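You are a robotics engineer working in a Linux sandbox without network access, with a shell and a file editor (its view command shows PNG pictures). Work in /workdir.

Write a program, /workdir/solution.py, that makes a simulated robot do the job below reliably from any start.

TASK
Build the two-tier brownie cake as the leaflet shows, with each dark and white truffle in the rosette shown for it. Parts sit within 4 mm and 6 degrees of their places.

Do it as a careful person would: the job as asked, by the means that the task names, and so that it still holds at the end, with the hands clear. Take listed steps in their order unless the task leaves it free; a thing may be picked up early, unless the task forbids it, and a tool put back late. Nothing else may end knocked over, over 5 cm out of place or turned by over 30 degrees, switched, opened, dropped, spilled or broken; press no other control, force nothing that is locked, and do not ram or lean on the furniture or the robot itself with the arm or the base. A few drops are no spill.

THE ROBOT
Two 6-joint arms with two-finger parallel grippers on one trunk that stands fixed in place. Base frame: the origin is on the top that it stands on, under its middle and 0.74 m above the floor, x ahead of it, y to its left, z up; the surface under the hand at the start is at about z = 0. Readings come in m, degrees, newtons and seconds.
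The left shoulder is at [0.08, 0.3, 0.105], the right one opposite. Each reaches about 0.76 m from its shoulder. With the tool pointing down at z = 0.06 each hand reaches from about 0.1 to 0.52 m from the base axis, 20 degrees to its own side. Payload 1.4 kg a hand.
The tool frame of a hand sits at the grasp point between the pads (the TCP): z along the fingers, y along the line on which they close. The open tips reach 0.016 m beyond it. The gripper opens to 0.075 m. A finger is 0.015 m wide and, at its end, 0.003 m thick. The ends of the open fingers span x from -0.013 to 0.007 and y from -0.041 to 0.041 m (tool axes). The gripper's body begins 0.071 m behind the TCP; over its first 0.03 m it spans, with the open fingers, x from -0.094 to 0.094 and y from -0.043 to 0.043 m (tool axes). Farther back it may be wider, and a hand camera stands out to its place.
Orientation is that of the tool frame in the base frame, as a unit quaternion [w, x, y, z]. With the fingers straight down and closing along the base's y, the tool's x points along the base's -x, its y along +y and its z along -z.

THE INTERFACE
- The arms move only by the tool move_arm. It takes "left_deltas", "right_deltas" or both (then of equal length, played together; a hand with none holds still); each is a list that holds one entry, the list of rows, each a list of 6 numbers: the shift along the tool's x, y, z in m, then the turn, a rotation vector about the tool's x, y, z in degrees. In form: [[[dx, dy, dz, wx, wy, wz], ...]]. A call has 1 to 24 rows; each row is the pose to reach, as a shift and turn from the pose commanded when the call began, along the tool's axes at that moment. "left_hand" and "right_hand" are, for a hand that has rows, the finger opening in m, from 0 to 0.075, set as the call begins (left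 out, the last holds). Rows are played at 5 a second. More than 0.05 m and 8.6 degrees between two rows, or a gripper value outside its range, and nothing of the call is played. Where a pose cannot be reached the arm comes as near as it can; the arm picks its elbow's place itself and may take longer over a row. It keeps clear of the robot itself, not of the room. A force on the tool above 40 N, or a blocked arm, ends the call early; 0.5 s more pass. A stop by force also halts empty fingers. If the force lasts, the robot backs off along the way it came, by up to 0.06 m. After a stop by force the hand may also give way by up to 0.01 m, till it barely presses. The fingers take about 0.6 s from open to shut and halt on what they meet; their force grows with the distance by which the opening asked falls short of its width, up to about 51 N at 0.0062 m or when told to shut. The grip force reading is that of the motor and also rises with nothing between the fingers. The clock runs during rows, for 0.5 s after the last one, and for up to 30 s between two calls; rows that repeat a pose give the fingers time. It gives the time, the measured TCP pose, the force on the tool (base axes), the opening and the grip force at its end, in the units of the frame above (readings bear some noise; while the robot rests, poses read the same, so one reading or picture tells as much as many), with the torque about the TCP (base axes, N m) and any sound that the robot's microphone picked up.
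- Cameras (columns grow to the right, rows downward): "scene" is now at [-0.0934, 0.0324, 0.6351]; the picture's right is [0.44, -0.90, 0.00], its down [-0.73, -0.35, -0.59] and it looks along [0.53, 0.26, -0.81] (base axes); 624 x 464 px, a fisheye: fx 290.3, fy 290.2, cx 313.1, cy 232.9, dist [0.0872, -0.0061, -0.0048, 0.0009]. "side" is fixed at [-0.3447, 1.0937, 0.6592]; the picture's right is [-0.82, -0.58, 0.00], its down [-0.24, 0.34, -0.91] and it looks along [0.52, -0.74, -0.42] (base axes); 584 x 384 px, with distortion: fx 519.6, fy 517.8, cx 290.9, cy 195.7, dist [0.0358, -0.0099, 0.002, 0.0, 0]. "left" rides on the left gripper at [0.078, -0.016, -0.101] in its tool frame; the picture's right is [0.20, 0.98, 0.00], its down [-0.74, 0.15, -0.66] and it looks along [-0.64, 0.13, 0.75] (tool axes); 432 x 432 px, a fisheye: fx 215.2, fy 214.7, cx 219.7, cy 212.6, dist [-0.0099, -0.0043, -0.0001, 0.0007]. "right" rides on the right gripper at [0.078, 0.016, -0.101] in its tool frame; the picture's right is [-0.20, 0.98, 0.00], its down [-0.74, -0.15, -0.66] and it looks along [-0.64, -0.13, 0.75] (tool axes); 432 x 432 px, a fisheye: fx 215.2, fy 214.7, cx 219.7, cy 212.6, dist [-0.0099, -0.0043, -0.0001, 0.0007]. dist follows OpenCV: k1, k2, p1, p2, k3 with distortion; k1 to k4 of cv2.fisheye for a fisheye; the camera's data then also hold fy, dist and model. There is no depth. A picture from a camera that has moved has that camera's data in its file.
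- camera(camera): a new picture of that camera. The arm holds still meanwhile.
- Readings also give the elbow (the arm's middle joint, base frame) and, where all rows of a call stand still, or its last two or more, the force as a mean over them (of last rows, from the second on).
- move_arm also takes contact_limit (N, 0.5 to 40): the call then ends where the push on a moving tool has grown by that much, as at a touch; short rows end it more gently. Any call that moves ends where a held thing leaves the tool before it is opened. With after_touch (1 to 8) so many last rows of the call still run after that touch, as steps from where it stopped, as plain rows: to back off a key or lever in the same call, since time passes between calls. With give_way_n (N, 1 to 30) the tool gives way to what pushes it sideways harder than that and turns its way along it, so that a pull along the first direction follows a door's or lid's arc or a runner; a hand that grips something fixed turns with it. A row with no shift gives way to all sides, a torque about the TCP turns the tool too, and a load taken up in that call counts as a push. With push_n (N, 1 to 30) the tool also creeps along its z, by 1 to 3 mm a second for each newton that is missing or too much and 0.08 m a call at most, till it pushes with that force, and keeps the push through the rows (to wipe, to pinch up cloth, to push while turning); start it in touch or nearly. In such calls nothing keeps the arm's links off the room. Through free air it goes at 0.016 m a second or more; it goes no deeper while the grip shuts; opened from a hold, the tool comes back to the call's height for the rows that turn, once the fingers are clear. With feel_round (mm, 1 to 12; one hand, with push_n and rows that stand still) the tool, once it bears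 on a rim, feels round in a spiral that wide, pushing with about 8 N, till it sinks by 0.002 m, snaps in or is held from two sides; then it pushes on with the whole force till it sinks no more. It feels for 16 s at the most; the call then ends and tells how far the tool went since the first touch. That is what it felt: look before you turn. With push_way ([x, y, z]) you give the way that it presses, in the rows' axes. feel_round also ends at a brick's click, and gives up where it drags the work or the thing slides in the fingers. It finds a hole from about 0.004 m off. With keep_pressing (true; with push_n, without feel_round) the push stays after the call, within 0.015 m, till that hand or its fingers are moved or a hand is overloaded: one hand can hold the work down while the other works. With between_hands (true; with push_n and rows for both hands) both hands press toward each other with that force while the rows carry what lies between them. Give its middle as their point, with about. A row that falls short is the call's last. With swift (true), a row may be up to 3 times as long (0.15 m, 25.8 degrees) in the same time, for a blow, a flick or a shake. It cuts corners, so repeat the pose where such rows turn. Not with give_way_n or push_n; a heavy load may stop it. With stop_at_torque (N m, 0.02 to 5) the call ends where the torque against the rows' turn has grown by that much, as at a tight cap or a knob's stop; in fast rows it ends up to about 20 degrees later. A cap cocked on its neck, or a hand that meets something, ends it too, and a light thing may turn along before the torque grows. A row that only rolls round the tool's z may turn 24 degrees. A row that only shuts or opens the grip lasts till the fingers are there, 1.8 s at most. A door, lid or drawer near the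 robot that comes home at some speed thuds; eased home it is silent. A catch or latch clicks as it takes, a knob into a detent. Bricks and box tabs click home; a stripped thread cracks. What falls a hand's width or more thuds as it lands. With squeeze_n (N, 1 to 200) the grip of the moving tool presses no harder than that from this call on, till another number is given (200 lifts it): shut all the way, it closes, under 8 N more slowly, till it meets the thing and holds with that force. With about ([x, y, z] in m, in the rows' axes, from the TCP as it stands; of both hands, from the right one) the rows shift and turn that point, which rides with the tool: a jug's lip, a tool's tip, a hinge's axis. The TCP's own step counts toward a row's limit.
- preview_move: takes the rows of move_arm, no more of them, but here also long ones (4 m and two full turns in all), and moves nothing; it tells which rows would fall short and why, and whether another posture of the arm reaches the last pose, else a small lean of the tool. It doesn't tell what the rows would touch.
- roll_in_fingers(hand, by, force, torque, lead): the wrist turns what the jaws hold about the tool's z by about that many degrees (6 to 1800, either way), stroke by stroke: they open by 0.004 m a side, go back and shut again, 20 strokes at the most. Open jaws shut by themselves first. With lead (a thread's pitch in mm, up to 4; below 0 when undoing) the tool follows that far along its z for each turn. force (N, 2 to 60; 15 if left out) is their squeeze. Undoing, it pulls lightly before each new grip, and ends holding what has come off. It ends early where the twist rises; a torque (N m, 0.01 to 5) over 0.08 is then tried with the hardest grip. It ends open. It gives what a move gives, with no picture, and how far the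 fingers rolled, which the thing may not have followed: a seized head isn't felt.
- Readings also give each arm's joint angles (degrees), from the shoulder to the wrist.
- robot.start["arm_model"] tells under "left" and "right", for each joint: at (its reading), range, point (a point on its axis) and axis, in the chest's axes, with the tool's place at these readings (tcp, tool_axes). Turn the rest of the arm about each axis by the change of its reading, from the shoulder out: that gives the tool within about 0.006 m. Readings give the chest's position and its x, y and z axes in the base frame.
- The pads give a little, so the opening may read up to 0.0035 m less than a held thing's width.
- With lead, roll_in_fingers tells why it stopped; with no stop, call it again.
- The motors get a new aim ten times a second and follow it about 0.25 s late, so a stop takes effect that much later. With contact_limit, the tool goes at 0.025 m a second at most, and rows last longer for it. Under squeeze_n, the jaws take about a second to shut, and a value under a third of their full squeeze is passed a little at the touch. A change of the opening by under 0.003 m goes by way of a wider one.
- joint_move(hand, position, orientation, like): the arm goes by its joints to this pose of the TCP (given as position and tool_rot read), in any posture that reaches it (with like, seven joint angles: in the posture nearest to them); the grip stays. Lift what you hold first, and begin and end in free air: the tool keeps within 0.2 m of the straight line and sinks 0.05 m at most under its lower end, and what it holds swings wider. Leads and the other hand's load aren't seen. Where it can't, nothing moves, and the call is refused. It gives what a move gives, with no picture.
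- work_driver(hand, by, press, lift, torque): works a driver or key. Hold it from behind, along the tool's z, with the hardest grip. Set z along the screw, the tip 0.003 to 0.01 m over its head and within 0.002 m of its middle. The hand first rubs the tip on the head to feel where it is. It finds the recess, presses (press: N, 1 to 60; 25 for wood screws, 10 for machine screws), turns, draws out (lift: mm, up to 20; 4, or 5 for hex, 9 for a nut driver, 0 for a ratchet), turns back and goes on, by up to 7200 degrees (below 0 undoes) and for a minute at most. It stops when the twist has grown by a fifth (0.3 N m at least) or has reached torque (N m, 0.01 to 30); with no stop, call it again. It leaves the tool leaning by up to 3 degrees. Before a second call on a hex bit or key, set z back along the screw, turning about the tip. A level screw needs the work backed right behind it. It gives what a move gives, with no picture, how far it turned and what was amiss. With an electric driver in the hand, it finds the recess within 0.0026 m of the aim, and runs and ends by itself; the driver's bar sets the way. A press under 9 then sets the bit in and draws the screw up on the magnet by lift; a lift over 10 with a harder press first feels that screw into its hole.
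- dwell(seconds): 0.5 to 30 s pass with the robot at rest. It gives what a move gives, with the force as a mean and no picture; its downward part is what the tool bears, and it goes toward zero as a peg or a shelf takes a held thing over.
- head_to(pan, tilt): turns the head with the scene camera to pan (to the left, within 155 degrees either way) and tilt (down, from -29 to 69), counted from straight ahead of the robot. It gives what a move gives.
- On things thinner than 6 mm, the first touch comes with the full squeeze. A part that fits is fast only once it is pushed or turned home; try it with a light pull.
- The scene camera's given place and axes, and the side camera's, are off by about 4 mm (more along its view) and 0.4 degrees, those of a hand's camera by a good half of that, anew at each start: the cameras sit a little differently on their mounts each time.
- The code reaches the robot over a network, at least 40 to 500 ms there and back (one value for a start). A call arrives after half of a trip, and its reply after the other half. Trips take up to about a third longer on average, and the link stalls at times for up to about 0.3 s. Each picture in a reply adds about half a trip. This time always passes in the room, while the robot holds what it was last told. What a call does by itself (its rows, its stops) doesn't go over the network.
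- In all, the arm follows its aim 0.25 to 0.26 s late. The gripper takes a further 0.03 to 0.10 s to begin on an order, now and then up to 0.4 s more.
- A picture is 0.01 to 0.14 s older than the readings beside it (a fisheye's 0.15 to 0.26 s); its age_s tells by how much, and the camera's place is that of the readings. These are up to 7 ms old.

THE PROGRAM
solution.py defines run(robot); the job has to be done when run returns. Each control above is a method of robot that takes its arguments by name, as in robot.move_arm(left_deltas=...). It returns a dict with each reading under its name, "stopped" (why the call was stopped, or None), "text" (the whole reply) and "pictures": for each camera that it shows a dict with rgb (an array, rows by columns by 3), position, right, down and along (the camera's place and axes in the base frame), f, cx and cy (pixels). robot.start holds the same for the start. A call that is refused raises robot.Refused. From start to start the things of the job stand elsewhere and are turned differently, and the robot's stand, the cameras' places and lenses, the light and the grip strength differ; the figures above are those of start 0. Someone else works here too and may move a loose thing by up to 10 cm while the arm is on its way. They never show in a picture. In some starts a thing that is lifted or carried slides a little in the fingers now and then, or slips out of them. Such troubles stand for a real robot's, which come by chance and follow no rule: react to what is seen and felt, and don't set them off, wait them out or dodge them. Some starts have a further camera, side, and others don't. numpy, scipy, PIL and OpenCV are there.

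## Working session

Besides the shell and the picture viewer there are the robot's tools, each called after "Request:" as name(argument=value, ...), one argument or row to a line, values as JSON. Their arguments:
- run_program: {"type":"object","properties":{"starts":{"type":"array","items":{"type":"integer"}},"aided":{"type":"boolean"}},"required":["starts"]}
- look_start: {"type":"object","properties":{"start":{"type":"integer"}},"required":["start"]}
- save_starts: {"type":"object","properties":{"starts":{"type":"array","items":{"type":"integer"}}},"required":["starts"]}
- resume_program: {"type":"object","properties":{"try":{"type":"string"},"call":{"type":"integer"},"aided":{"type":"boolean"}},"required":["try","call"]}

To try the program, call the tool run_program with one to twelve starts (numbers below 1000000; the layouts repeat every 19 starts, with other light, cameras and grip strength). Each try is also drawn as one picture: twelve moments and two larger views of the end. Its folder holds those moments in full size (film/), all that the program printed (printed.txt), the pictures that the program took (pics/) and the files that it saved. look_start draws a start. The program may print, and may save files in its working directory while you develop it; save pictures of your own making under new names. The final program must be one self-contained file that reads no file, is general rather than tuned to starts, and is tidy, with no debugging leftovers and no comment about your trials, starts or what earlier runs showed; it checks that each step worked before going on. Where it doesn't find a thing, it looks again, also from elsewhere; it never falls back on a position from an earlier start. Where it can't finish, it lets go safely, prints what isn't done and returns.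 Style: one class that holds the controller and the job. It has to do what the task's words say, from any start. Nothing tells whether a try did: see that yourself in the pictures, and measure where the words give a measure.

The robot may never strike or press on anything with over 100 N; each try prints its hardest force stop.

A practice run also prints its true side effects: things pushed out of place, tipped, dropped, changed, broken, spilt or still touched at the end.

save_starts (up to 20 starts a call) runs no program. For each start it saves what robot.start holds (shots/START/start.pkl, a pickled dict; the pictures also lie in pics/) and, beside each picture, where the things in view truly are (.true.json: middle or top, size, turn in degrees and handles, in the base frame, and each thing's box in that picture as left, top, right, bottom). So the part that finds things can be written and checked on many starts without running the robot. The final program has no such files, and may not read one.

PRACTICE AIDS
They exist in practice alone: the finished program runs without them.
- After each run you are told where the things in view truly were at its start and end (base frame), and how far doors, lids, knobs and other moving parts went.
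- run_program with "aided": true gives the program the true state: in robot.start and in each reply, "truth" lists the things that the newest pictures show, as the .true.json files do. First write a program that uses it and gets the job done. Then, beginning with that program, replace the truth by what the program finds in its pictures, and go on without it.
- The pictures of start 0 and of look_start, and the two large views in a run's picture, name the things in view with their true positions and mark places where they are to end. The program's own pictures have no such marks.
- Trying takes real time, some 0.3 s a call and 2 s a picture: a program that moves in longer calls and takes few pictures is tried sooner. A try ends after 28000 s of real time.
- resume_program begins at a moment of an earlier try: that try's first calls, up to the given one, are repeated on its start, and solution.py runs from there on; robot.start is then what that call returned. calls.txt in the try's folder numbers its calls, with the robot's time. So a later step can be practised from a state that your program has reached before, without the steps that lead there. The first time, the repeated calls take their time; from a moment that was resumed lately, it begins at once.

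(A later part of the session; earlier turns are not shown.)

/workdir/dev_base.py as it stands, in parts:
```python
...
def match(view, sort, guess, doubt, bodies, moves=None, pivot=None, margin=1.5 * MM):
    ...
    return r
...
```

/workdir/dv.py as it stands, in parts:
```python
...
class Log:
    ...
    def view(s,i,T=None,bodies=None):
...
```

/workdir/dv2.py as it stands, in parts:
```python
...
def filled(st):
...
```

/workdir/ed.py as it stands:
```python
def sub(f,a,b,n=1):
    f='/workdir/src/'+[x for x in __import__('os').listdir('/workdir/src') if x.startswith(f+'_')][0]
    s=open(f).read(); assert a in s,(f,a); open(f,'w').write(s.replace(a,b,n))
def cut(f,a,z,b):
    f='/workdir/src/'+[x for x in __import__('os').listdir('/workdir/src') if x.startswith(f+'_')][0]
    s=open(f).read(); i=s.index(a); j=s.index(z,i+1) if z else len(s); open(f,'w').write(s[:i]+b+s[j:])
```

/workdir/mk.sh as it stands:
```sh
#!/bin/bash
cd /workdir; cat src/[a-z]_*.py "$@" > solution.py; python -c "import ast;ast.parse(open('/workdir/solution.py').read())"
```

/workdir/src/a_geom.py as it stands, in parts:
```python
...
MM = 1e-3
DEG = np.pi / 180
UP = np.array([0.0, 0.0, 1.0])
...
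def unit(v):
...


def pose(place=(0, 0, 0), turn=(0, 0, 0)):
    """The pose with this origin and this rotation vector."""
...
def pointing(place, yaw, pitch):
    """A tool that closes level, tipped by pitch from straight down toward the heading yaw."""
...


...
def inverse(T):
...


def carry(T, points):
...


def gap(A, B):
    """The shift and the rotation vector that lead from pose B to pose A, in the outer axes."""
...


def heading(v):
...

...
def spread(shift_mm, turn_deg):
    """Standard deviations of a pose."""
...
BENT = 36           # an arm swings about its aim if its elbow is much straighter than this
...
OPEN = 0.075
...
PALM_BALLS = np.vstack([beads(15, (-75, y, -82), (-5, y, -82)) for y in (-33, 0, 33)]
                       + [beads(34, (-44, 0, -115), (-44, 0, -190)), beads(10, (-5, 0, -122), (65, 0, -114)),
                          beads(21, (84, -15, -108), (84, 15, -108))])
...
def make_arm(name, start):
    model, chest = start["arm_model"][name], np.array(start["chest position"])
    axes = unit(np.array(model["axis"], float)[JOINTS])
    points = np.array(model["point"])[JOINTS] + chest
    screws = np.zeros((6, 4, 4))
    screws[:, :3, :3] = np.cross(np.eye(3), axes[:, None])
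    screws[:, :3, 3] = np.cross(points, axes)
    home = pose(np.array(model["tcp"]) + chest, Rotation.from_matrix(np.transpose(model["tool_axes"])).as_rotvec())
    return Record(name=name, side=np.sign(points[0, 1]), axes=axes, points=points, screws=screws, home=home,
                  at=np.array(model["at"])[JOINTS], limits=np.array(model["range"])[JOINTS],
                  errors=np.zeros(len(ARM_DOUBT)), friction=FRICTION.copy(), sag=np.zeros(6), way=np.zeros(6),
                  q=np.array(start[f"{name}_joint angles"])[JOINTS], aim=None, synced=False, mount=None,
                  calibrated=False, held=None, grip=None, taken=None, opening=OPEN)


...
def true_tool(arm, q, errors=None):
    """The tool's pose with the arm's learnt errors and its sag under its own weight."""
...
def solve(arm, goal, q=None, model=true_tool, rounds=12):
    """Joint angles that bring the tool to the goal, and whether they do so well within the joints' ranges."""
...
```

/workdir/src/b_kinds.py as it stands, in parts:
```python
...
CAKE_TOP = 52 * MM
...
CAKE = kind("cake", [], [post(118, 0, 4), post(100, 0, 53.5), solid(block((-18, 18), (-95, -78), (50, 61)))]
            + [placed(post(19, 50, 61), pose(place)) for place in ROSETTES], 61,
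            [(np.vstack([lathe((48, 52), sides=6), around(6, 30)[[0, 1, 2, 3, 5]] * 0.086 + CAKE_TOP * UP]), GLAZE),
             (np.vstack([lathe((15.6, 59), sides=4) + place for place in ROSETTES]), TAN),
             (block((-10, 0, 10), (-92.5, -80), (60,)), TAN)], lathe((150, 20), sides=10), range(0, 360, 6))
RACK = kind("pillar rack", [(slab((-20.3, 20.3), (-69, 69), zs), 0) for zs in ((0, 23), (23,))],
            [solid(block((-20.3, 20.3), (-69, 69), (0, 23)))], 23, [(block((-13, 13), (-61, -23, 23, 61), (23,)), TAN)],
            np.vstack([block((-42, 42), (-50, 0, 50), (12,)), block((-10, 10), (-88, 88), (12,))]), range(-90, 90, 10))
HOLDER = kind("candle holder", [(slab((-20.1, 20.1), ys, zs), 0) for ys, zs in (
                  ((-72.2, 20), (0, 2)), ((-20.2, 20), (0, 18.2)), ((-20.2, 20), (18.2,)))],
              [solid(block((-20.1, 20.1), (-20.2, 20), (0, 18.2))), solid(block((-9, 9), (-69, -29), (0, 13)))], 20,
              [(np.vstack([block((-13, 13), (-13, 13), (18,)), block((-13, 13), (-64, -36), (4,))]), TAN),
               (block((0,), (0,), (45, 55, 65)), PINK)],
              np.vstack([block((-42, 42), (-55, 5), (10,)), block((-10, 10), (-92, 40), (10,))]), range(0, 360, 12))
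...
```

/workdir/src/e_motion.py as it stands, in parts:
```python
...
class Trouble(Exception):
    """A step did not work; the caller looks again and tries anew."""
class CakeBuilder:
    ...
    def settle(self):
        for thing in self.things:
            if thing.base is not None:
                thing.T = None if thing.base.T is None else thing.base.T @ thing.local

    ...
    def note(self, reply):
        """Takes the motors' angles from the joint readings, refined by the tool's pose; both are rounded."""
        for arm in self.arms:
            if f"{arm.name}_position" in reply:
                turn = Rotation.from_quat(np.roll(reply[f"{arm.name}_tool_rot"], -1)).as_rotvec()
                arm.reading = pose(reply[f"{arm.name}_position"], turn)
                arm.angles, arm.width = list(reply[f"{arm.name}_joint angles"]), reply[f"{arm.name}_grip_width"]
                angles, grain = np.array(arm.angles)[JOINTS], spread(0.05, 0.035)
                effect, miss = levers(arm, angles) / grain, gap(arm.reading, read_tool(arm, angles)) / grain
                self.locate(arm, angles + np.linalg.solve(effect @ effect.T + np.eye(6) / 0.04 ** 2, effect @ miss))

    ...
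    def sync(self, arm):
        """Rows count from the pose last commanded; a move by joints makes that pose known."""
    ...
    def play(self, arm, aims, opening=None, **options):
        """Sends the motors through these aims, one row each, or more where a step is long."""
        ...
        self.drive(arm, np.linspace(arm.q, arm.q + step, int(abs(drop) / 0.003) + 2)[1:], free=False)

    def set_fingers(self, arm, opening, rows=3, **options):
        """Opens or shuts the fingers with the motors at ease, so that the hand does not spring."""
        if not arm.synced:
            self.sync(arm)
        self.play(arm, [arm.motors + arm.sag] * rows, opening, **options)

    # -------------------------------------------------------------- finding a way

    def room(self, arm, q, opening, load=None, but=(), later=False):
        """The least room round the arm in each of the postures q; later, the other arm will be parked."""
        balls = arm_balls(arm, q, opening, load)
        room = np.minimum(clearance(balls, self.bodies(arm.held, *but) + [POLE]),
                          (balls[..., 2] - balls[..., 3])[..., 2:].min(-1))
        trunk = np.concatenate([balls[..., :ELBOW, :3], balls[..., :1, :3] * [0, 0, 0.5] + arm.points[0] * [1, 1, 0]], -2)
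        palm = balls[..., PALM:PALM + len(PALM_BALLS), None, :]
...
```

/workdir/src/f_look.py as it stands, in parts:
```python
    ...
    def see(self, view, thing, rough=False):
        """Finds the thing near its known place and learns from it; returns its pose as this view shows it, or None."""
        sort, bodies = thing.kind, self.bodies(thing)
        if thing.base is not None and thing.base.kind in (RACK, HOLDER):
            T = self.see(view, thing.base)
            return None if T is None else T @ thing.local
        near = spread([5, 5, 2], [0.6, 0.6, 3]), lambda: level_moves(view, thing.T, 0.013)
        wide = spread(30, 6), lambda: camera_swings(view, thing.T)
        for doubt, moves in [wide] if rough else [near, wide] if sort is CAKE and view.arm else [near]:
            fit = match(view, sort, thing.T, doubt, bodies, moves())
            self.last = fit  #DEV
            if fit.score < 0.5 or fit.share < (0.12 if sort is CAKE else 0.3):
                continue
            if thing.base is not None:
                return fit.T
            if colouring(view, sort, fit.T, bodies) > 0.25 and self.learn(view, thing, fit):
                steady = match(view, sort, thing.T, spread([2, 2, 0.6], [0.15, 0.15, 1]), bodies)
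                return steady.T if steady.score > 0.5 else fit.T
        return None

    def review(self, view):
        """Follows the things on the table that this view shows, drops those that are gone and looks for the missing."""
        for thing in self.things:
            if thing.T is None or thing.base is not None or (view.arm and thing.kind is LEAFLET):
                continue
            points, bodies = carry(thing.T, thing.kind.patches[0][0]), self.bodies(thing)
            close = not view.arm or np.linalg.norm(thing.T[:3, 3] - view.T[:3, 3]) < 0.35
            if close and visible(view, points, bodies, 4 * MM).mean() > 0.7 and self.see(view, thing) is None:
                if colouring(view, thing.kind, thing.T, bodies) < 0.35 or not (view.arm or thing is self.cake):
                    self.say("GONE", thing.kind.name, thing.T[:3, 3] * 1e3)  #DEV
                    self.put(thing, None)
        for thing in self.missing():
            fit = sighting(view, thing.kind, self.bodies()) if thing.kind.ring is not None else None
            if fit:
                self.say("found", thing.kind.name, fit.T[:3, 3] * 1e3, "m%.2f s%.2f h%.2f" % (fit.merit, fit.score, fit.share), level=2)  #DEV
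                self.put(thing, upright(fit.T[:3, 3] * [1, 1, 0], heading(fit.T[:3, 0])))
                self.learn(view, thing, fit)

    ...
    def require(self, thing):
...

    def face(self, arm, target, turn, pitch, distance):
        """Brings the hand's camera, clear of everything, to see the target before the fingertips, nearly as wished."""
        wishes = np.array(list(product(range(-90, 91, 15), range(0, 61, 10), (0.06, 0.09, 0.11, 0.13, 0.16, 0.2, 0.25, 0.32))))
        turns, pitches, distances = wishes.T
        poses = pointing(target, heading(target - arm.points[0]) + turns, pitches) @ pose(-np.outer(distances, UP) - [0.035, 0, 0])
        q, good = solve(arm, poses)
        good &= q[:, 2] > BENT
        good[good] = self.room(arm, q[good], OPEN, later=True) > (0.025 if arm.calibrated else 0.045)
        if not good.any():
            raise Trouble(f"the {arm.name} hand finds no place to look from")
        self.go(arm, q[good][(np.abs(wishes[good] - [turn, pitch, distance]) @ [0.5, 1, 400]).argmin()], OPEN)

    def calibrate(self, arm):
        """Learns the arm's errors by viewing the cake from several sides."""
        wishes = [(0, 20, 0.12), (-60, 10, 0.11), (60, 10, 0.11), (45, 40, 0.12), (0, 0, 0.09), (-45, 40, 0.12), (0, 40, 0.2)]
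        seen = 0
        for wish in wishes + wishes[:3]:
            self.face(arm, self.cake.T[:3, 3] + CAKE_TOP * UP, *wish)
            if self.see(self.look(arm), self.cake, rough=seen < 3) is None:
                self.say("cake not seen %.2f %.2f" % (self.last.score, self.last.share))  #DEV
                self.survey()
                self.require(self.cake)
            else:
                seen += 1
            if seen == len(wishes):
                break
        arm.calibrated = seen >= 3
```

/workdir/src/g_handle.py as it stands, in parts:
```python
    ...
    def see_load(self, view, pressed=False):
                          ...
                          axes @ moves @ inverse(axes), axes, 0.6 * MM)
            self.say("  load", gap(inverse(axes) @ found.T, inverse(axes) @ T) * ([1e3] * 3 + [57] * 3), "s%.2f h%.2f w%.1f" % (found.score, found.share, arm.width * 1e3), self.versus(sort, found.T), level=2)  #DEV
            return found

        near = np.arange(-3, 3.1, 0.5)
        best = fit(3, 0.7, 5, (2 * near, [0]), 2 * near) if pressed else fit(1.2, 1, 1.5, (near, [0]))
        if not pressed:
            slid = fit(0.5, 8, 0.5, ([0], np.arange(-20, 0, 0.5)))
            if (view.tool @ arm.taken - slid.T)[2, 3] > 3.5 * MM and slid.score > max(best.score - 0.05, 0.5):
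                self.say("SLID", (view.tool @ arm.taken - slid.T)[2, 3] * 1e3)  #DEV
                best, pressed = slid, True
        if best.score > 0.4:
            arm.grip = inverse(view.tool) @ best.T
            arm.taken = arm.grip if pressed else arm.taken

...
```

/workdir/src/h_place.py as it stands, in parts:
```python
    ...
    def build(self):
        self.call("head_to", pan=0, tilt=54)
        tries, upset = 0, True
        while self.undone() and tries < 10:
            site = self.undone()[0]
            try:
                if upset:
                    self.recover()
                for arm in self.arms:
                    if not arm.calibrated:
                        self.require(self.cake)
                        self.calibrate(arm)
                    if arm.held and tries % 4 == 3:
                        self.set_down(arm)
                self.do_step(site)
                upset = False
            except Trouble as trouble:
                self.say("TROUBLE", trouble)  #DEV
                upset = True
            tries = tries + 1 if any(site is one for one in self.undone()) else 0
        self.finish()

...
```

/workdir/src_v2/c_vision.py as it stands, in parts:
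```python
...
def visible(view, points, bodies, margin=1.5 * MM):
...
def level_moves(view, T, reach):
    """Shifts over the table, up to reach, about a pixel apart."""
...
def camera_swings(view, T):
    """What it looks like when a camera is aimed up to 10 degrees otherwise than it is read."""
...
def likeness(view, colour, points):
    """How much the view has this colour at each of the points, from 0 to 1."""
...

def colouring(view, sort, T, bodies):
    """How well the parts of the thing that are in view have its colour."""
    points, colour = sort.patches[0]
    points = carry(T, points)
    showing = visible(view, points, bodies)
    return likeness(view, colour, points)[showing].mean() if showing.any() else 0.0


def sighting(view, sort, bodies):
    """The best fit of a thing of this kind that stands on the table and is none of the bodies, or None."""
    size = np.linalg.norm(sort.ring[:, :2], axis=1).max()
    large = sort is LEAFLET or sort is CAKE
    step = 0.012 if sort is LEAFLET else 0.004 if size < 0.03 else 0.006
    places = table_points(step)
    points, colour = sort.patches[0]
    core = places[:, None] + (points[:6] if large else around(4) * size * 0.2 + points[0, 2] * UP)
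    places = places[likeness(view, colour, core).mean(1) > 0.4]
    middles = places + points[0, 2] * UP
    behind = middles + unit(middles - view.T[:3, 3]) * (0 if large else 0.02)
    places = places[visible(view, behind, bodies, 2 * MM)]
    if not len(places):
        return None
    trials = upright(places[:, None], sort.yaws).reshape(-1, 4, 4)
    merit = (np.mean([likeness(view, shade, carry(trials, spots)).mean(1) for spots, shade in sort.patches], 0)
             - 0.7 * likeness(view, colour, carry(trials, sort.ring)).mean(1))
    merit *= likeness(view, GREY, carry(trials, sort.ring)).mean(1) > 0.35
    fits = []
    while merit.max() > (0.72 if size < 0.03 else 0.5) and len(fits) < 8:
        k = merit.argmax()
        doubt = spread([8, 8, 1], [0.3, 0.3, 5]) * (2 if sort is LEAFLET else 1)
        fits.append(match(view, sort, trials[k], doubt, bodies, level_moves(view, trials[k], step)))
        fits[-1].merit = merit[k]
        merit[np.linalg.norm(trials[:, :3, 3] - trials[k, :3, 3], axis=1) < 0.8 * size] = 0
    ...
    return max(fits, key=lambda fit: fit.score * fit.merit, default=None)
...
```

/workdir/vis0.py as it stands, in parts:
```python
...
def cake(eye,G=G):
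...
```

View /workdir/v/m.png

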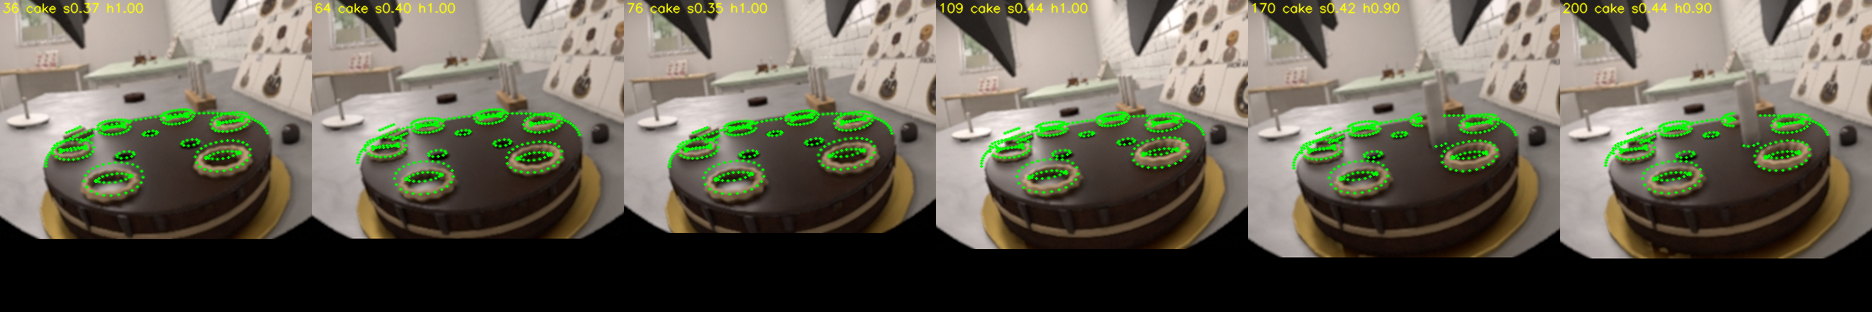

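View /workdir/v/a.png

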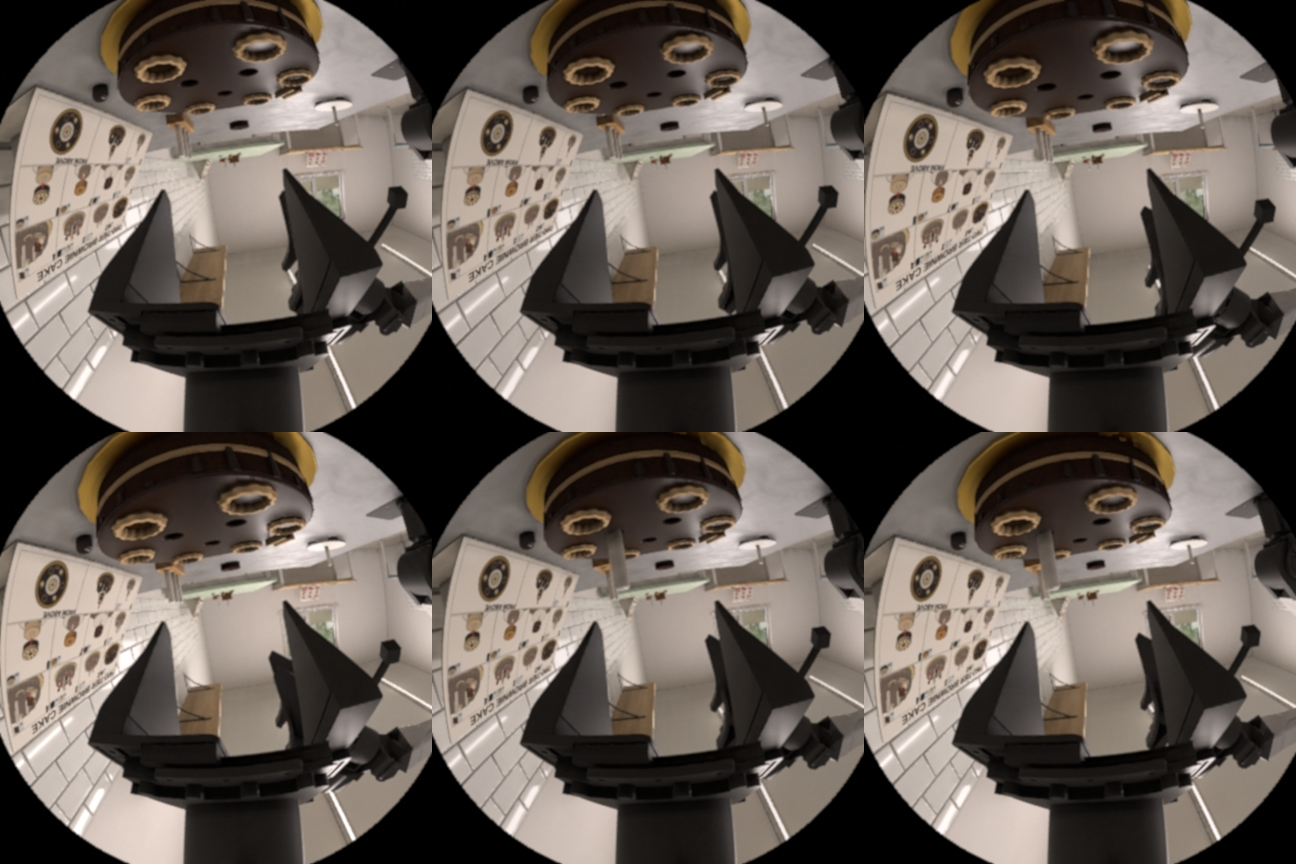

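```bash
cd /workdir && ls runs | tail -40 | tr '\n' ' '; ls runs/018_start57; cat > t37.py <<'E'
from dv2 import *
import os,glob
np.set_printoptions(linewidth=220,suppress=True,precision=1)
for d in sorted(glob.glob('runs/01[78]_start*')):
    r,st=int(d[5:8]),int(d.split('start')[1]); L=Log(r,st)
    # truth moves while not held
    prev={}; out=[]
    for i in sorted(L.views):
        v=L.views[i]
        for t in v['truth']:
            k=t['name']
            if k in('glazed brownie cake',):
                c=np.array(t['centre'])
                if k in prev and np.linalg.norm(c-prev[k][0])>.003: out.append((i,k[:12],((c-prev[k][0])*1e3).round(),t['yaw']-prev[k][1]))
                prev[k]=c,t['yaw']
    sc={k:np.array([m['score'] for m in L.matches if m['kind']==k and L.views[m['views'][0][0]]['arm'] and m['share']>.3]) for k in('pillar rack','candle holder')}
    ss={k:np.array([m['score'] for m in L.matches if m['kind']==k and not L.views[m['views'][0][0]]['arm'] and m['share']>.3]) for k in('pillar rack','candle holder')}
    print(r,st,out,{k[:6]:np.percentile(x,[0,10,50]).round(2).tolist() for k,x in sc.items() if len(x)},{k[:6]:np.percentile(x,[0,10,50]).round(2).tolist() for k,x in ss.items() if len(x)})
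E
python t37.py
```

```text
009_start0 009_start12 009_start14 010_start0 010_start6 010_start9 011_start0 011_start3 012_start0 012_start3 013_start0 013_start6 013_start9 015_start39 016_start39 016_start41 016_start44 016_start47 017_start40 017_start43 017_start49 017_start53 017_start54 017_start55 017_start57 017_start60 018_start58 018_start59 018_start62 018_start67 018_start68 018_start69 018_start70 018_start71 018_start72 018_start74 018_start75 018_start79 019_start58 020_start68 17 40 [] {'pillar': [0.97, 0.97, 0.99], 'candle': [0.84, 0.86, 0.92]} {'pillar': [0.13, 0.15, 0.33], 'candle': [0.95, 0.96, 0.98]}
17 43 [] {'pillar': [0.93, 0.93, 0.99], 'candle': [0.82, 0.84, 0.88]} {'pillar': [0.09, 0.11, 0.38], 'candle': [0.95, 0.95, 0.95]}
17 49 [] {'pillar': [0.92, 0.92, 0.93], 'candle': [0.82, 0.83, 0.9]} {'pillar': [0.08, 0.12, 0.35], 'candle': [0.92, 0.93, 0.97]}
17 53 [] {'pillar': [0.92, 0.92, 0.93], 'candle': [0.79, 0.81, 0.88]} {'pillar': [0.27, 0.29, 0.4], 'candle': [0.89, 0.89, 0.89]}
17 54 [] {'pillar': [0.97, 0.98, 1.0], 'candle': [0.82, 0.84, 0.87]} {'pillar': [0.07, 0.11, 0.86], 'candle': [0.86, 0.86, 0.86]}
17 55 [] {'pillar': [0.93, 0.93, 0.99], 'candle': [0.85, 0.85, 0.9]} {'pillar': [0.08, 0.11, 0.23], 'candle': [0.82, 0.82, 0.82]}
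17 57 [] {'pillar': [0.91, 0.91, 0.93], 'candle': [0.8, 0.82, 0.86]} {'pillar': [0.3, 0.33, 0.42], 'candle': [0.81, 0.82, 0.87]}
17 60 [] {'pillar': [0.99, 1.0, 1.0], 'candle': [0.81, 0.81, 0.93]} {'pillar': [0.09, 0.09, 0.24], 'candle': [0.34, 0.39, 0.6]}
18 58 [] {'pillar': [0.91, 0.92, 0.99], 'candle': [0.87, 0.88, 0.92]} {'pillar': [0.06, 0.12, 0.43], 'candle': [0.94, 0.96, 1.0]}
18 59 [] {'pillar': [0.3, 0.85, 0.97], 'candle': [0.84, 0.86, 0.88]} {'pillar': [0.13, 0.15, 0.32], 'candle': [0.47, 0.96, 0.96]}
18 62 [] {'pillar': [0.92, 0.92, 1.0], 'candle': [0.83, 0.86, 0.89]} {'pillar': [0.07, 0.09, 0.18], 'candle': [0.97, 0.97, 0.98]}
18 67 [] {'pillar': [0.47, 0.64, 0.99], 'candle': [0.89, 0.89, 0.94]} {'pillar': [0.28, 0.29, 0.34], 'candle': [0.92, 0.92, 0.92]}
18 68 [] {'pillar': [0.92, 0.93, 0.94]} {'pillar': [0.09, 0.19, 0.35], 'candle': [0.88, 0.88, 0.88]}
18 69 [] {'pillar': [0.8, 0.82, 0.93], 'candle': [0.82, 0.83, 0.89]} {'pillar': [0.33, 0.36, 0.89], 'candle': [0.92, 0.93, 1.0]}
18 70 [] {'pillar': [0.92, 0.93, 0.94], 'candle': [0.88, 0.91, 0.92]} {'pillar': [0.1, 0.12, 0.27], 'candle': [0.91, 0.91, 0.91]}
18 71 [] {'pillar': [0.92, 0.92, 0.97], 'candle': [0.9, 0.92, 0.93]} {'pillar': [0.1, 0.18, 0.33], 'candle': [0.91, 0.91, 0.91]}
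18 72 [] {'pillar': [0.91, 0.92, 0.96], 'candle': [0.88, 0.89, 0.92]} {'pillar': [0.33, 0.34, 0.48], 'candle': [0.9, 0.91, 0.95]}
18 74 [] {'pillar': [0.93, 0.93, 1.0], 'candle': [0.89, 0.9, 0.93]} {'pillar': [0.07, 0.1, 0.16], 'candle': [0.86, 0.86, 0.86]}
18 75 [] {'pillar': [0.96, 0.97, 0.98], 'candle': [0.83, 0.84, 0.87]} {'pillar': [0.31, 0.34, 0.47], 'candle': [0.91, 0.91, 0.91]}
18 79 [] {'pillar': [0.99, 0.99, 1.0], 'candle': [0.81, 0.82, 0.87]} {'pillar': [0.16, 0.22, 0.91], 'candle': [0.95, 0.95, 0.95]}ls: cannot access 'runs/018_start57': No such file or directory
```

```bash
cd /workdir && cat > t38.py <<'E'
from dv2 import *
import os,glob
np.set_printoptions(linewidth=220,suppress=True,precision=1)
for d in sorted(glob.glob('runs/01[1-8]_start*')):
    r,st=int(d[5:8]),int(d.split('start')[1])
    try: L=Log(r,st)
    except Exception as e: continue
    prev={}; out=[]
    for i in sorted(L.views):
        v=L.views[i]
        for t in v['truth'] or []:
            k=t['name']
            if 'truffle' not in k and 'pillar' not in k:
                c=np.array(t['centre'])
                if k in prev and np.linalg.norm(c-prev[k][0])>.003 and abs(c[2]-prev[k][0][2])<.002 and c[2]<.04 and 'plaque' not in k: out.append((prev[k][2],i,k[:12],((c-prev[k][0])*1e3).round().tolist(),t['yaw']-prev[k][1]))
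                prev[k]=c,t['yaw'],i
    print(r,st,out)
E
python t38.py 2>&1 | cut -c1-260; ls runs/018_start59 runs/018_start59/film; cat runs/018_start59/printed.txt | cut -c1-400 | head -40
```

```text
11 0 []
11 3 []
12 0 []
12 3 []
13 0 []
13 6 [(386, 389, 'brownie laye', [65.0, -38.0, 0.0], 4.0)]
13 9 []
15 39 []
16 39 []
16 41 []
16 44 []
16 47 []
17 40 []
17 43 []
17 49 []
17 53 []
17 54 []
17 55 []
17 57 [(392, 406, 'coffee spong', [0.0, -6.0, 0.0], -1.0)]
17 60 []
18 58 []
18 59 []
18 62 []
18 67 []
18 68 []
18 69 []
18 70 []
18 71 []
18 72 [(414, 418, 'brownie laye', [36.0, 58.0, 0.0], 1.0)]
18 74 []
18 75 []
18 79 []
runs/018_start59:
calls.txt
film
film.png
log.pkl
pics
printed.txt
said.txt
solution.py

runs/018_start59/film:
00_0s.png
01_140s.png
02_490s.png
03_771s.png
04_1036s.png
05_1237s.png
06_1372s.png
07_1583s.png
08_1652s.png
09_1774s.png
10_2038s.png
11_2341s.png
1[911 2341s] cpu 92 troubles 0 
```

```bash
cd /workdir && cat > t39.py <<'E'
from dv2 import *
import glob
for d in sorted(glob.glob('runs/018_start*')):
    r,st=int(d[5:8]),int(d.split('start')[1]); L=Log(r,st); o=[];op=[]
    for c,c2 in zip(L.calls,L.calls[1:]):
        for n in('left','right'):
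            if 'squeeze_n' in c['args'] and n+'_hand' in c['args']: o.append('%d:%.1f/%.1f>%.1f'%(c['args']['squeeze_n'],c['reply'][n+'_grip_force'],c['reply'][n+'_grip_width']*1e3,c2['reply'].get(n+'_grip_width',0)*1e3))
            elif c['args'].get(n+'_hand',0)>0 and abs(c['args'][n+'_hand']-c['reply'][n+'_grip_width'])>.001: op.append('%.1f/%.1f f%.1f'%(c['args'][n+'_hand']*1e3,c['reply'][n+'_grip_width']*1e3,c['reply'][n+'_grip_force']))
    print(st,' '.join(o),'\n   ',op)
E
python t39.py
```

```text
58 15:13.8/14.1>14.0 15:13.8/14.4>14.2 15:13.8/14.1>14.1 8:7.3/22.8>22.8 8:8.4/22.1>22.1 8:6.0/22.4>22.2 8:5.2/22.4>22.4 8:8.2/22.6>22.6 8:10.0/22.8>22.7 10:17.2/4.5>4.5 20:30.7/9.1>9.1 10:6.4/58.3>58.3 10:10.7/57.2>57.2 10:8.8/58.8>58.8 10:14.6/58.4>58.4 10:27.0/9.1>9.1 
    ['75.0/72.4 f0.1', '75.0/73.4 f0.0']
59 15:17.3/14.1>14.0 15:16.1/14.1>14.0 15:16.3/14.2>14.2 8:0.0/26.3>22.5 8:6.6/23.0>23.0 8:10.5/22.5>22.5 8:5.7/22.5>22.5 8:7.3/22.5>22.5 8:9.8/22.1>22.1 10:20.1/4.5>4.5 10:12.1/4.1>4.7 20:36.6/8.8>8.8 10:12.1/56.5>56.5 10:7.7/58.1>58.1 10:12.3/58.3>58.3 10:18.5/9.0>9.3 
    ['37.0/38.0 f0.1', '37.0/38.0 f0.0', '75.0/72.8 f0.1', '75.0/73.1 f0.0', '32.0/33.3 f0.1', '32.0/35.9 f4.7']
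62 15:12.9/14.5>14.2 15:11.6/14.0>14.0 15:14.0/14.4>14.4 8:12.7/22.2>22.3 8:7.9/22.5>22.5 8:6.4/22.3>22.3 8:12.9/22.4>22.4 8:7.3/22.2>22.2 8:5.9/22.4>22.4 10:11.6/4.7>4.7 10:12.7/4.7>4.7 20:31.3/8.8>8.8 10:11.0/57.9>57.9 10:10.9/57.1>57.1 10:10.6/57.8>57.8 10:29.8/9.1>8.7 
    ['75.0/72.9 f0.1', '32.0/37.0 f0.2', '32.0/34.4 f0.1']
67 15:14.3/14.2>14.1 15:15.9/14.1>14.0 15:14.6/14.2>14.1 8:8.0/22.6>22.6 8:6.5/22.2>22.2 8:9.0/22.6>22.3 8:6.7/22.7>22.7 8:7.3/22.7>22.7 8:6.9/22.9>22.9 10:11.0/5.1>5.1 20:19.5/8.9>8.9 10:6.8/58.4>58.4 10:13.3/57.9>57.9 10:12.6/57.3>57.3 10:9.1/9.4>9.4 
    ['75.0/73.3 f0.0', '75.0/73.0 f0.2', '32.0/36.7 f3.7']
68 15:14.7/14.4>14.3 15:15.2/14.1>14.1 15:15.4/13.8>13.8 8:7.6/22.4>22.4 8:9.3/22.5>22.5 8:9.3/22.1>22.6 8:8.0/22.7>22.7 
    []
69 15:14.6/14.3>14.2 15:14.3/14.3>14.3 15:14.4/14.2>14.2 8:8.9/22.6>22.6 8:7.1/22.6>22.5 8:7.0/22.5>22.5 8:8.3/22.1>22.1 8:6.3/22.5>22.5 8:9.2/22.4>22.4 10:11.8/4.8>4.8 20:27.7/9.1>9.1 10:13.8/58.1>58.1 10:13.6/56.7>56.7 10:10.6/58.8>58.8 10:11.7/9.1>9.1 
    ['27.0/31.0 f0.0', '75.0/72.9 f0.0', '75.0/72.4 f0.0']
70 15:13.7/14.3>14.3 15:13.4/14.4>14.3 15:14.8/14.1>14.0 8:8.0/22.4>22.3 8:3.5/23.0>22.6 8:9.8/22.3>22.3 8:5.4/22.4>22.4 8:6.0/22.8>22.8 8:7.6/22.3>22.3 10:11.5/4.5>4.5 20:32.8/8.9>8.9 10:8.1/58.5>58.5 10:11.2/57.6>57.6 10:9.0/58.6>58.6 10:21.0/9.4>9.4 
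    ['75.0/73.2 f0.0']
71 15:12.7/14.1>14.1 15:13.4/14.0>14.0 15:11.6/14.1>14.0 8:10.7/22.3>22.2 8:11.8/22.2>22.0 8:5.4/22.5>22.5 8:5.4/22.3>22.3 8:6.4/22.3>22.3 8:7.3/22.8>22.8 8:5.2/22.5>22.1 8:11.5/22.0>22.0 10:12.1/4.7>4.8 20:29.2/8.9>8.9 10:10.7/56.7>56.7 10:13.3/57.1>57.1 10:10.2/58.2>58.2 10:20.4/9.2>9.2 
    ['27.0/28.0 f0.1', '27.0/28.0 f0.1', '75.0/72.9 f0.1', '75.0/73.1 f0.1', '32.0/36.4 f0.0']
72 15:16.5/14.1>14.0 15:15.8/14.3>14.3 15:16.7/13.9>13.9 8:9.5/22.5>22.5 8:9.6/22.0>22.0 8:8.6/22.4>22.4 8:6.3/22.4>22.4 8:6.4/22.5>22.5 8:11.1/22.3>22.3 8:14.4/22.3>22.3 10:0.0/11.7>4.9 10:13.2/4.4>4.8 10:20.3/4.7>4.9 20:22.2/9.1>9.1 10:7.8/58.1>58.1 10:12.9/57.4>57.4 10:12.5/56.8>56.8 10:13.3/9.3>9.3 
    ['27.0/31.5 f0.1', '27.0/28.6 f0.0', '75.0/72.9 f0.1']
74 15:13.5/14.4>14.3 15:14.3/14.4>14.4 15:6.2/14.6>14.0 8:8.1/22.4>22.4 8:9.6/22.5>22.5 8:8.2/22.5>22.5 8:13.7/22.3>22.3 8:7.0/22.6>22.6 8:9.6/22.4>22.4 10:12.3/4.7>4.7 10:34.3/4.2>4.6 20:31.0/8.8>8.8 10:7.7/58.4>58.4 10:9.0/58.5>58.5 10:6.4/58.4>58.4 10:11.3/8.9>8.9 
    ['75.0/72.4 f0.1', '75.0/73.4 f0.1']
75 15:14.5/14.4>14.3 15:14.0/14.5>14.2 15:13.6/14.4>14.4 8:6.8/22.1>22.1 8:8.1/22.6>22.6 8:9.5/22.5>22.5 8:10.4/22.4>22.4 8:1.3/22.6>22.4 8:12.3/22.3>22.3 10:8.7/4.6>4.6 20:29.8/9.1>9.1 10:10.5/57.9>57.9 10:8.5/58.7>58.7 10:10.8/58.6>58.6 10:0.1/11.4>9.4 
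    ['27.0/28.8 f0.0', '75.0/72.6 f0.1', '32.0/34.2 f0.0', '32.0/34.7 f1.0']
79 15:15.5/14.4>14.3 15:15.7/14.3>14.3 15:16.2/14.1>14.1 8:5.2/22.6>22.6 8:8.6/22.6>22.6 8:8.4/22.2>22.2 8:14.1/22.5>22.6 8:12.9/22.7>22.7 8:10.5/22.5>22.5 10:13.7/4.6>4.6 20:31.8/8.9>8.9 10:8.0/58.2>58.2 10:7.2/58.6>58.6 10:8.2/58.9>58.9 10:10.3/9.1>9.1 
    ['31.5/30.5 f0.1', '75.0/73.3 f0.0']
```

```bash
cd /workdir && cp -r src src_v3 && cat > p1.py <<'E'
from ed import *
# fingers
cut('e',"    def set_fingers(","    # -------------------------------------------------------------- finding a way",'''    def set_fingers(self, arm, opening, rows=3, **options):
        """Opens or shuts the fingers with the motors at ease, so that the hand does not spring, and waits for them."""
        if not arm.synced:
            self.sync(arm)
        for count in (rows, 2, 2, 2):
            self.play(arm, [arm.motors + arm.sag] * count, opening, **options)
            if arm.force > 3 if opening == 0 else abs(arm.width - arm.opening) < 2 * MM:
                break

''')
sub('e',"""                arm.angles, arm.width = list(reply[f"{arm.name}_joint angles"]), reply[f"{arm.name}_grip_width"]
""","""                arm.angles = list(reply[f"{arm.name}_joint angles"])
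                arm.width, arm.force = reply[f"{arm.name}_grip_width"], reply[f"{arm.name}_grip_force"]
""")
# colouring
cut('c','def colouring(','def sighting(','''def colouring(view, sort, T, bodies):
    """How well those of the thing's patches that are in view have their colour; glare may spoil all but the best."""
    spots = [(carry(T, points), colour) for points, colour in sort.patches]
    shares = [likeness(view, colour, points)[visible(view, points, bodies)] for points, colour in spots]
    return max((share.mean() for share in shares if len(share)), default=0.0)


''')
# see
cut('f',"        near = spread([5, 5, 2]","            if thing.base is not None:\n                return fit.T",'''        near = spread([5, 5, 2], [0.6, 0.6, 3]), lambda: level_moves(view, thing.T, 0.013)
        far = near[0], lambda: level_moves(view, thing.T, 0.032)
        wide = spread(30, 6), lambda: camera_swings(view, thing.T)
        fixture = view.arm and (sort is RACK or sort is HOLDER)
        for doubt, moves in [wide] if rough else [near, wide] if view.arm and sort is CAKE else [near, far] if fixture else [near]:
            fit = match(view, sort, thing.T, doubt, bodies, moves())
            self.last = fit  #DEV
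            if fit.score < (0.7 if fixture else 0.5) or fit.share < (0.12 if sort is CAKE else 0.3):
                continue
''')
sub('f',"""                if colouring(view, thing.kind, thing.T, bodies) < 0.35 or not (view.arm or thing is self.cake):
""","""                gone = colouring(view, thing.kind, thing.T, bodies) < 0.35
                if not gone and not view.arm:
                    other = sighting(view, CAKE, bodies) if thing is self.cake else None
                    gone = thing is not self.cake or other and np.linalg.norm(gap(other.T, thing.T)[:3]) > 0.013
                if gone:
""")
cut('f',"    def face(","    def calibrate(",'''    def face(self, arm, target, turn, pitch, distance):
        """Brings the hand's camera, clear of everything, to see the target from above, nearly as wished."""
        distances = 0.06, 0.09, 0.11, 0.13, 0.16, 0.2, 0.25, 0.32
        wishes = np.array(list(product(range(-90, 91, 15), range(0, 61, 10), (0.035, -0.05, -0.14), [0], distances)))
        poses = pointing(target, heading(target - arm.points[0]) + wishes[:, 0], wishes[:, 1]) @ pose(-wishes[:, 2:])
        q, good = solve(arm, poses)
        good &= q[:, 2] > BENT
        good[good] = self.room(arm, q[good], OPEN, later=True) > (0.025 if arm.calibrated else 0.045)
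        if not good.any():
            raise Trouble(f"the {arm.name} hand finds no place to look from")
        steep = np.arcsin(unit(carry(poses, PALM_BALLS[None, -2, :3])[:, 0] - target)[:, 2]) / DEG
        costs = np.abs(wishes - [turn, pitch, 0.035, 0, distance]) @ [0.5, 1, 100, 0, 400] + 5 * (38 - steep).clip(0)
        self.go(arm, q[good][(costs + self.random.uniform(0, 10, len(q)))[good].argmin()], OPEN)

''')
sub('h',"""                    if not arm.calibrated:
                        self.require(self.cake)
""","""                    if not arm.calibrated and arm.lessons < 3:
                        self.require(self.cake)
""")
sub('f',"        arm.calibrated = seen >= 3","        arm.calibrated, arm.lessons = seen >= 3, arm.lessons + 1")
sub('a',"calibrated=False, held","calibrated=False, lessons=0, held")
sub('g',"""            if (view.tool @ arm.taken - slid.T)[2, 3] > 3.5 * MM and slid.score > max(best.score - 0.05, 0.5):
""","""            strayed = np.linalg.norm(gap(best.T, view.tool @ arm.taken)[:3]) / MM
            if (view.tool @ arm.taken - slid.T)[2, 3] > 3.5 * MM and slid.score > max(best.score + 0.08 - 0.05 * strayed, 0.5):
""")
E
python p1.py && ./mk.sh dev_base.py && cat > t40.py <<'E'
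from dv2 import *
import time
np.set_printoptions(linewidth=220,suppress=True,precision=1)
for st in (2,0,11):
  b=filled(st); print(st,b.cake.T[:3,3]*1e3)
  for arm in b.arms:
    arm.calibrated=False
    def go(arm,q,o):
        T=true_tool(arm,q); c=carry(T,PALM_BALLS[None,-2,:3])[0]; t=b.cake.T[:3,3]+CAKE_TOP*UP; l=carry(inverse(T),t[None])[0]
        print('  ',arm.name,q,'elev %.0f dist %.0f'%(np.arcsin(unit(c-t)[2])/DEG,np.linalg.norm(c-t)*1e3),l*1e3,'%.1fs'%(time.time()-t0))
    b.go=go
    for w in [(0, 20, 0.12), (-60, 10, 0.11), (60, 10, 0.11), (45, 40, 0.12), (0, 0, 0.09), (-45, 40, 0.12), (0, 40, 0.2)]:
        t0=time.time(); b.face(arm,b.cake.T[:3,3]+CAKE_TOP*UP,*w)
E
python t40.py; for s in 67 75 58 62 69 70 71 72 74 79; do ./sd 18 $s 2 | grep -B2 SLID; done
```

```text
2 [286. 344.   0.]
   left [-11.  -18.3 109.4  68.   90.   -0. ] elev 57 dist 223 [ 35.   0. 110.] 0.3s
   left [ -5.   -6.7  99.6  80.3  82.1 -53.6] elev 67 dist 223 [ 35.  -0. 110.] 0.3s
   left [-17.   -6.7  99.6  80.3  97.9  53.6] elev 67 dist 223 [ 35.  -0. 110.] 0.3s
   left [ 22.6 -25.1 114.8  80.  129.1  75.3] elev 38 dist 243 [ 35.   0. 130.] 0.3s
   left [-11.    7.8  91.5  79.9  90.   -0. ] elev 76 dist 204 [35.  0. 90.] 0.3s
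   left [-44.6 -25.1 114.8  80.   50.9 -75.3] elev 38 dist 243 [ 35.   0. 130.] 0.3s
   left [-11.  -50.  112.3  76.8  90.   -0. ] elev 41 dist 312 [ 35.   0. 200.] 0.3s
   right [ 61.4  26.1  55.6  49.1  71.6 -16.2] elev 32 dist 361 [ 35.  -0. 250.] 0.2s
   right [ 61.4  26.1  55.6  49.1  71.6 -16.2] elev 32 dist 361 [ 35.  -0. 250.] 0.2s
   right [ 61.4  26.1  55.6  49.1  71.6 -16.2] elev 32 dist 361 [ 35.  -0. 250.] 0.2s
   right [ 61.4  26.1  55.6  49.1  71.6 -16.2] elev 32 dist 361 [ 35.  -0. 250.] 0.2s
   right [ 61.4  26.1  55.6  49.1  71.6 -16.2] elev 32 dist 361 [ 35.  -0. 250.] 0.2s
   right [ 61.4  26.1  55.6  49.1  71.6 -16.2] elev 32 dist 361 [ 35.  -0. 250.] 0.2s
   right [ 61.4  26.1  55.6  49.1  71.6 -16.2] elev 32 dist 361 [ 35.  -0. 250.] 0.2s
0 [278. 141.   0.]
   left [ 36.1  -9.9 103.   65.8  90.    0. ] elev 57 dist 223 [ 35.   0. 110.] 0.3s
   left [ 41.3   1.8  91.3  80.1  82.  -54.4] elev 67 dist 223 [ 35.   0. 110.] 0.3s
   left [30.9  1.8 91.3 80.1 98.  54.4] elev 67 dist 223 [ 35.  -0. 110.] 0.3s
   left [ 60.  -19.5 115.4  66.2 126.8  63.2] elev 37 dist 223 [ 35.   0. 110.] 0.3s
   left [36.1 16.7 80.4 82.  90.   0. ] elev 76 dist 204 [35. -0. 90.] 0.3s
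   left [  8.8 -19.1 111.4  72.3  52.2 -67.4] elev 38 dist 243 [ 35.   0. 130.] 0.3s
   left [ 36.1 -43.1 112.   70.2  90.   -0. ] elev 41 dist 312 [ 35.   0. 200.] 0.3s
   right [63.7 20.7 75.5 62.4 90.   0. ] elev 38 dist 256 [-50.  -0. 110.] 0.3s
   right [ 70.7  26.1  67.5  68.9 101.8  35.4] elev 38 dist 256 [-50.   0. 110.] 0.3s
   right [ 54.1  32.9  56.6  77.2  73.9 -52.9] elev 38 dist 256 [-50.   0. 110.] 0.3s
   right [ 52.2  25.7  67.7  60.1  57.6 -49.1] elev 37 dist 223 [ 35.   0. 110.] 0.3s
   right [63.7 38.  49.7 81.1 90.   0. ] elev 46 dist 239 [-50.   0.  90.] 0.3s
   right [ 71.1  38.5  38.7  81.9 113.3  48.3] elev 48 dist 243 [ 35.   0. 130.] 0.3s
   right [63.7  1.2 85.2 52.1 90.   0. ] elev 41 dist 312 [ 35.   0. 200.] 0.3s
11 [334. 135.   0.]
   left [31.1  0.8 93.1 65.  90.  -0. ] elev 57 dist 223 [ 35.   0. 110.] 0.4s
   left [ 35.5  12.9  78.5  81.8  81.9 -55.2] elev 67 dist 223 [ 35.  -0. 110.] 0.3s
   left [26.7 12.9 78.5 81.8 98.1 55.2] elev 67 dist 223 [ 35.   0. 110.] 0.3s
   left [ 53.  -10.5 105.4  65.8 126.3  60.9] elev 38 dist 243 [ 35.   0. 130.] 0.3s
   left [31.1  8.8 90.3 80.1 90.  -0. ] elev 56 dist 239 [-50.   0.  90.] 0.3s
   left [  9.1 -10.5 105.4  65.8  53.7 -61. ] elev 38 dist 243 [ 35.  -0. 130.] 0.4s
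   left [ 31.1 -33.8 109.7  63.1  90.   -0. ] elev 41 dist 312 [ 35.   0. 200.] 0.3s
   right [57.8 26.3 67.5 64.8 90.   0. ] elev 38 dist 256 [-50.  -0. 110.] 0.3s
   right [ 66.9  40.4  44.1  82.  106.   52.4] elev 38 dist 256 [-50.  -0. 110.] 0.3s
   right [ 48.7  40.4  44.2  82.   74.  -52.4] elev 38 dist 256 [-50.   0. 110.] 0.3s
   right [ 46.9  31.6  58.7  62.8  57.8 -48.5] elev 37 dist 223 [ 35.  -0. 110.] 0.3s
   right [57.8 34.3 55.3 58.8 90.   0. ] elev 46 dist 204 [35. -0. 90.] 0.3s
   right [ 70.1  30.9  56.1  67.  122.8  50. ] elev 38 dist 243 [ 35.  -0. 130.] 0.3s
   right [57.8  6.1 79.8 52.6 90.   0. ] elev 41 dist 312 [ 35.   0. 200.] 0.3s
[277] load [0.3 -0.3 0.3 -0.1 -0.2 -0] s0.75 h0.34 w22.2 TRUE [-5 -1 -2] tilt 1 yaw 41.0
[277] load [0 0.2 -6 0.1 0 0] s0.71 h0.35 w22.2 TRUE [-4 -1 5] tilt 1 yaw 41.0
[277] SLID 5.987858670241875
[254] load [-0.7 -0.1 -0.2 -0.1 0.3 -0] s0.82 h0.34 w22.3 TRUE [-2 2 -3] tilt 1 yaw 151.0
[254] load [-0.1 -0 -10.5 -0 0 -0] s0.81 h0.42 w22.3 TRUE [-2 2 8] tilt 1 yaw 151.0
[254] SLID 10.482238556048525
--
[447] load [-0.4 -0.2 -0.6 -0.4 0.6 0] s0.78 h0.56 w9.4 TRUE [-2 1 -3] tilt 3 yaw -52.0
[447] load [-0.3 -0.2 -3.7 -0.4 0.2 0] s0.93 h0.59 w9.4 TRUE [-2 1 -0] tilt 3 yaw -52.0
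[447] SLID 3.652522597479946
[171] load [-2.8 0.2 -0.3 0.2 1.5 -0] s0.89 h0.70 w22.3 TRUE [6 -3 -1] tilt 1 yaw -179.0
[171] load [-0.6 0.6 -3.6 0.2 0.3 0] s0.86 h0.70 w22.3 TRUE [4 -3 2] tilt 1 yaw -179.0
[171] SLID 3.627952735284254
--
[436] load [-1.4 0.7 -0.5 0 0.8 0.1] s0.42 h0.85 w56.7 TRUE [4 -5 -4] tilt 2 yaw -15.0
[436] load [-0.1 0.9 -4.6 0.4 -0.5 0] s0.75 h0.86 w56.7 TRUE [3 -4 1] tilt 2 yaw -15.0
[436] SLID 4.628750211380067
[201] load [-2.4 -0.2 -2.1 -0.1 1.3 -0] s0.88 h0.78 w22.0 TRUE [6 -2 -1] tilt 4 yaw -33.0
[201] load [-0.1 -0.5 -3.5 -0.3 0 -0.1] s0.91 h0.81 w22.0 TRUE [5 -4 0] tilt 4 yaw -33.0
[201] SLID 3.5246211177662885
--
[455] load [-1.5 0.3 -2.2 0 0.8 0] s0.77 h0.84 w56.7 TRUE [5 -1 -1] tilt 0 yaw 43.0
[455] load [0.6 0.5 -3.9 -0.1 -0.7 0.1] s0.86 h0.85 w56.7 TRUE [3 0 1] tilt 0 yaw 43.0
[455] SLID 3.8704009308092036
```

```bash
cd /workdir && cat > p1.py <<'E'
from ed import *
sub('f',"distances = 0.06, 0.09, 0.11, 0.13, 0.16, 0.2, 0.25, 0.32\n","distances, asides = (0.06, 0.09, 0.11, 0.13, 0.16, 0.2, 0.25, 0.32, 0.39), (0.035, -0.02, -0.07, -0.14)\n")
sub('f',"(0.035, -0.05, -0.14), [0]","asides, [0]")
E
python p1.py && ./mk.sh dev_base.py && sed -i 's/for st in (2,0,11)/for st in (2,7,13)/' t40.py && python t40.py | grep -v left
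```

```text
2 [286. 344.   0.]
   right [ 61.4  26.1  55.6  49.1  71.6 -16.2] elev 32 dist 361 [ 35.  -0. 250.] 0.3s
   right [ 61.4  26.1  55.6  49.1  71.6 -16.2] elev 32 dist 361 [ 35.  -0. 250.] 0.3s
   right [ 61.4  26.1  55.6  49.1  71.6 -16.2] elev 32 dist 361 [ 35.  -0. 250.] 0.3s
   right [ 61.4  26.1  55.6  49.1  71.6 -16.2] elev 32 dist 361 [ 35.  -0. 250.] 0.3s
   right [ 61.4  26.1  55.6  49.1  71.6 -16.2] elev 32 dist 361 [ 35.  -0. 250.] 0.3s
   right [ 61.4  26.1  55.6  49.1  71.6 -16.2] elev 32 dist 361 [ 35.  -0. 250.] 0.3s
   right [ 61.4  26.1  55.6  49.1  71.6 -16.2] elev 32 dist 361 [ 35.  -0. 250.] 0.3s
7 [323. 192.   0.]
   right [61.9 32.1 55.8 70.7 90.   0. ] elev 37 dist 283 [-70.  -0. 130.] 0.4s
   right [67.  32.8 52.5 84.  93.4 19.9] elev 37 dist 327 [-140.    0.  130.] 0.4s
   right [ 53.9  41.8  39.1  81.6  77.9 -36.3] elev 37 dist 283 [-70.   0. 130.] 0.4s
   right [ 53.6  32.9  54.3  57.7  66.5 -31.2] elev 38 dist 243 [ 35.   0. 130.] 0.4s
   right [61.9 30.5 56.3 82.  90.   0. ] elev 37 dist 327 [-140.   -0.  130.] 0.4s
   right [ 67.2  23.   64.9  52.2 102.9  15.9] elev 40 dist 272 [ 35.  -0. 160.] 0.4s
   right [61.9 16.4 67.1 54.8 90.   0. ] elev 41 dist 312 [ 35.   0. 200.] 0.4s
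13 [330. 150.   0.]
   right [59.  39.3 39.6 79.6 90.  -0. ] elev 46 dist 260 [-20.   0. 130.] 0.4s
   right [61.4 40.8 41.6 77.  95.8 16.3] elev 44 dist 242 [-20.   0. 110.] 0.4s
   right [ 55.1  45.5  37.5  78.7  79.1 -32.3] elev 42 dist 224 [-20.   0.  90.] 0.5s
   right [ 47.1  34.3  50.7  68.8  57.4 -49.7] elev 38 dist 243 [ 35.  -0. 130.] 0.4s
   right [59.  42.7 42.3 83.7 90.  -0. ] elev 42 dist 251 [-70.  -0.  90.] 0.4s
   right [ 68.   23.8  68.1  53.3 113.8  31.8] elev 38 dist 243 [ 35.   0. 130.] 0.4s
   right [59.   8.6 77.  52.9 90.  -0. ] elev 41 dist 312 [ 35.  -0. 200.] 0.4s
```

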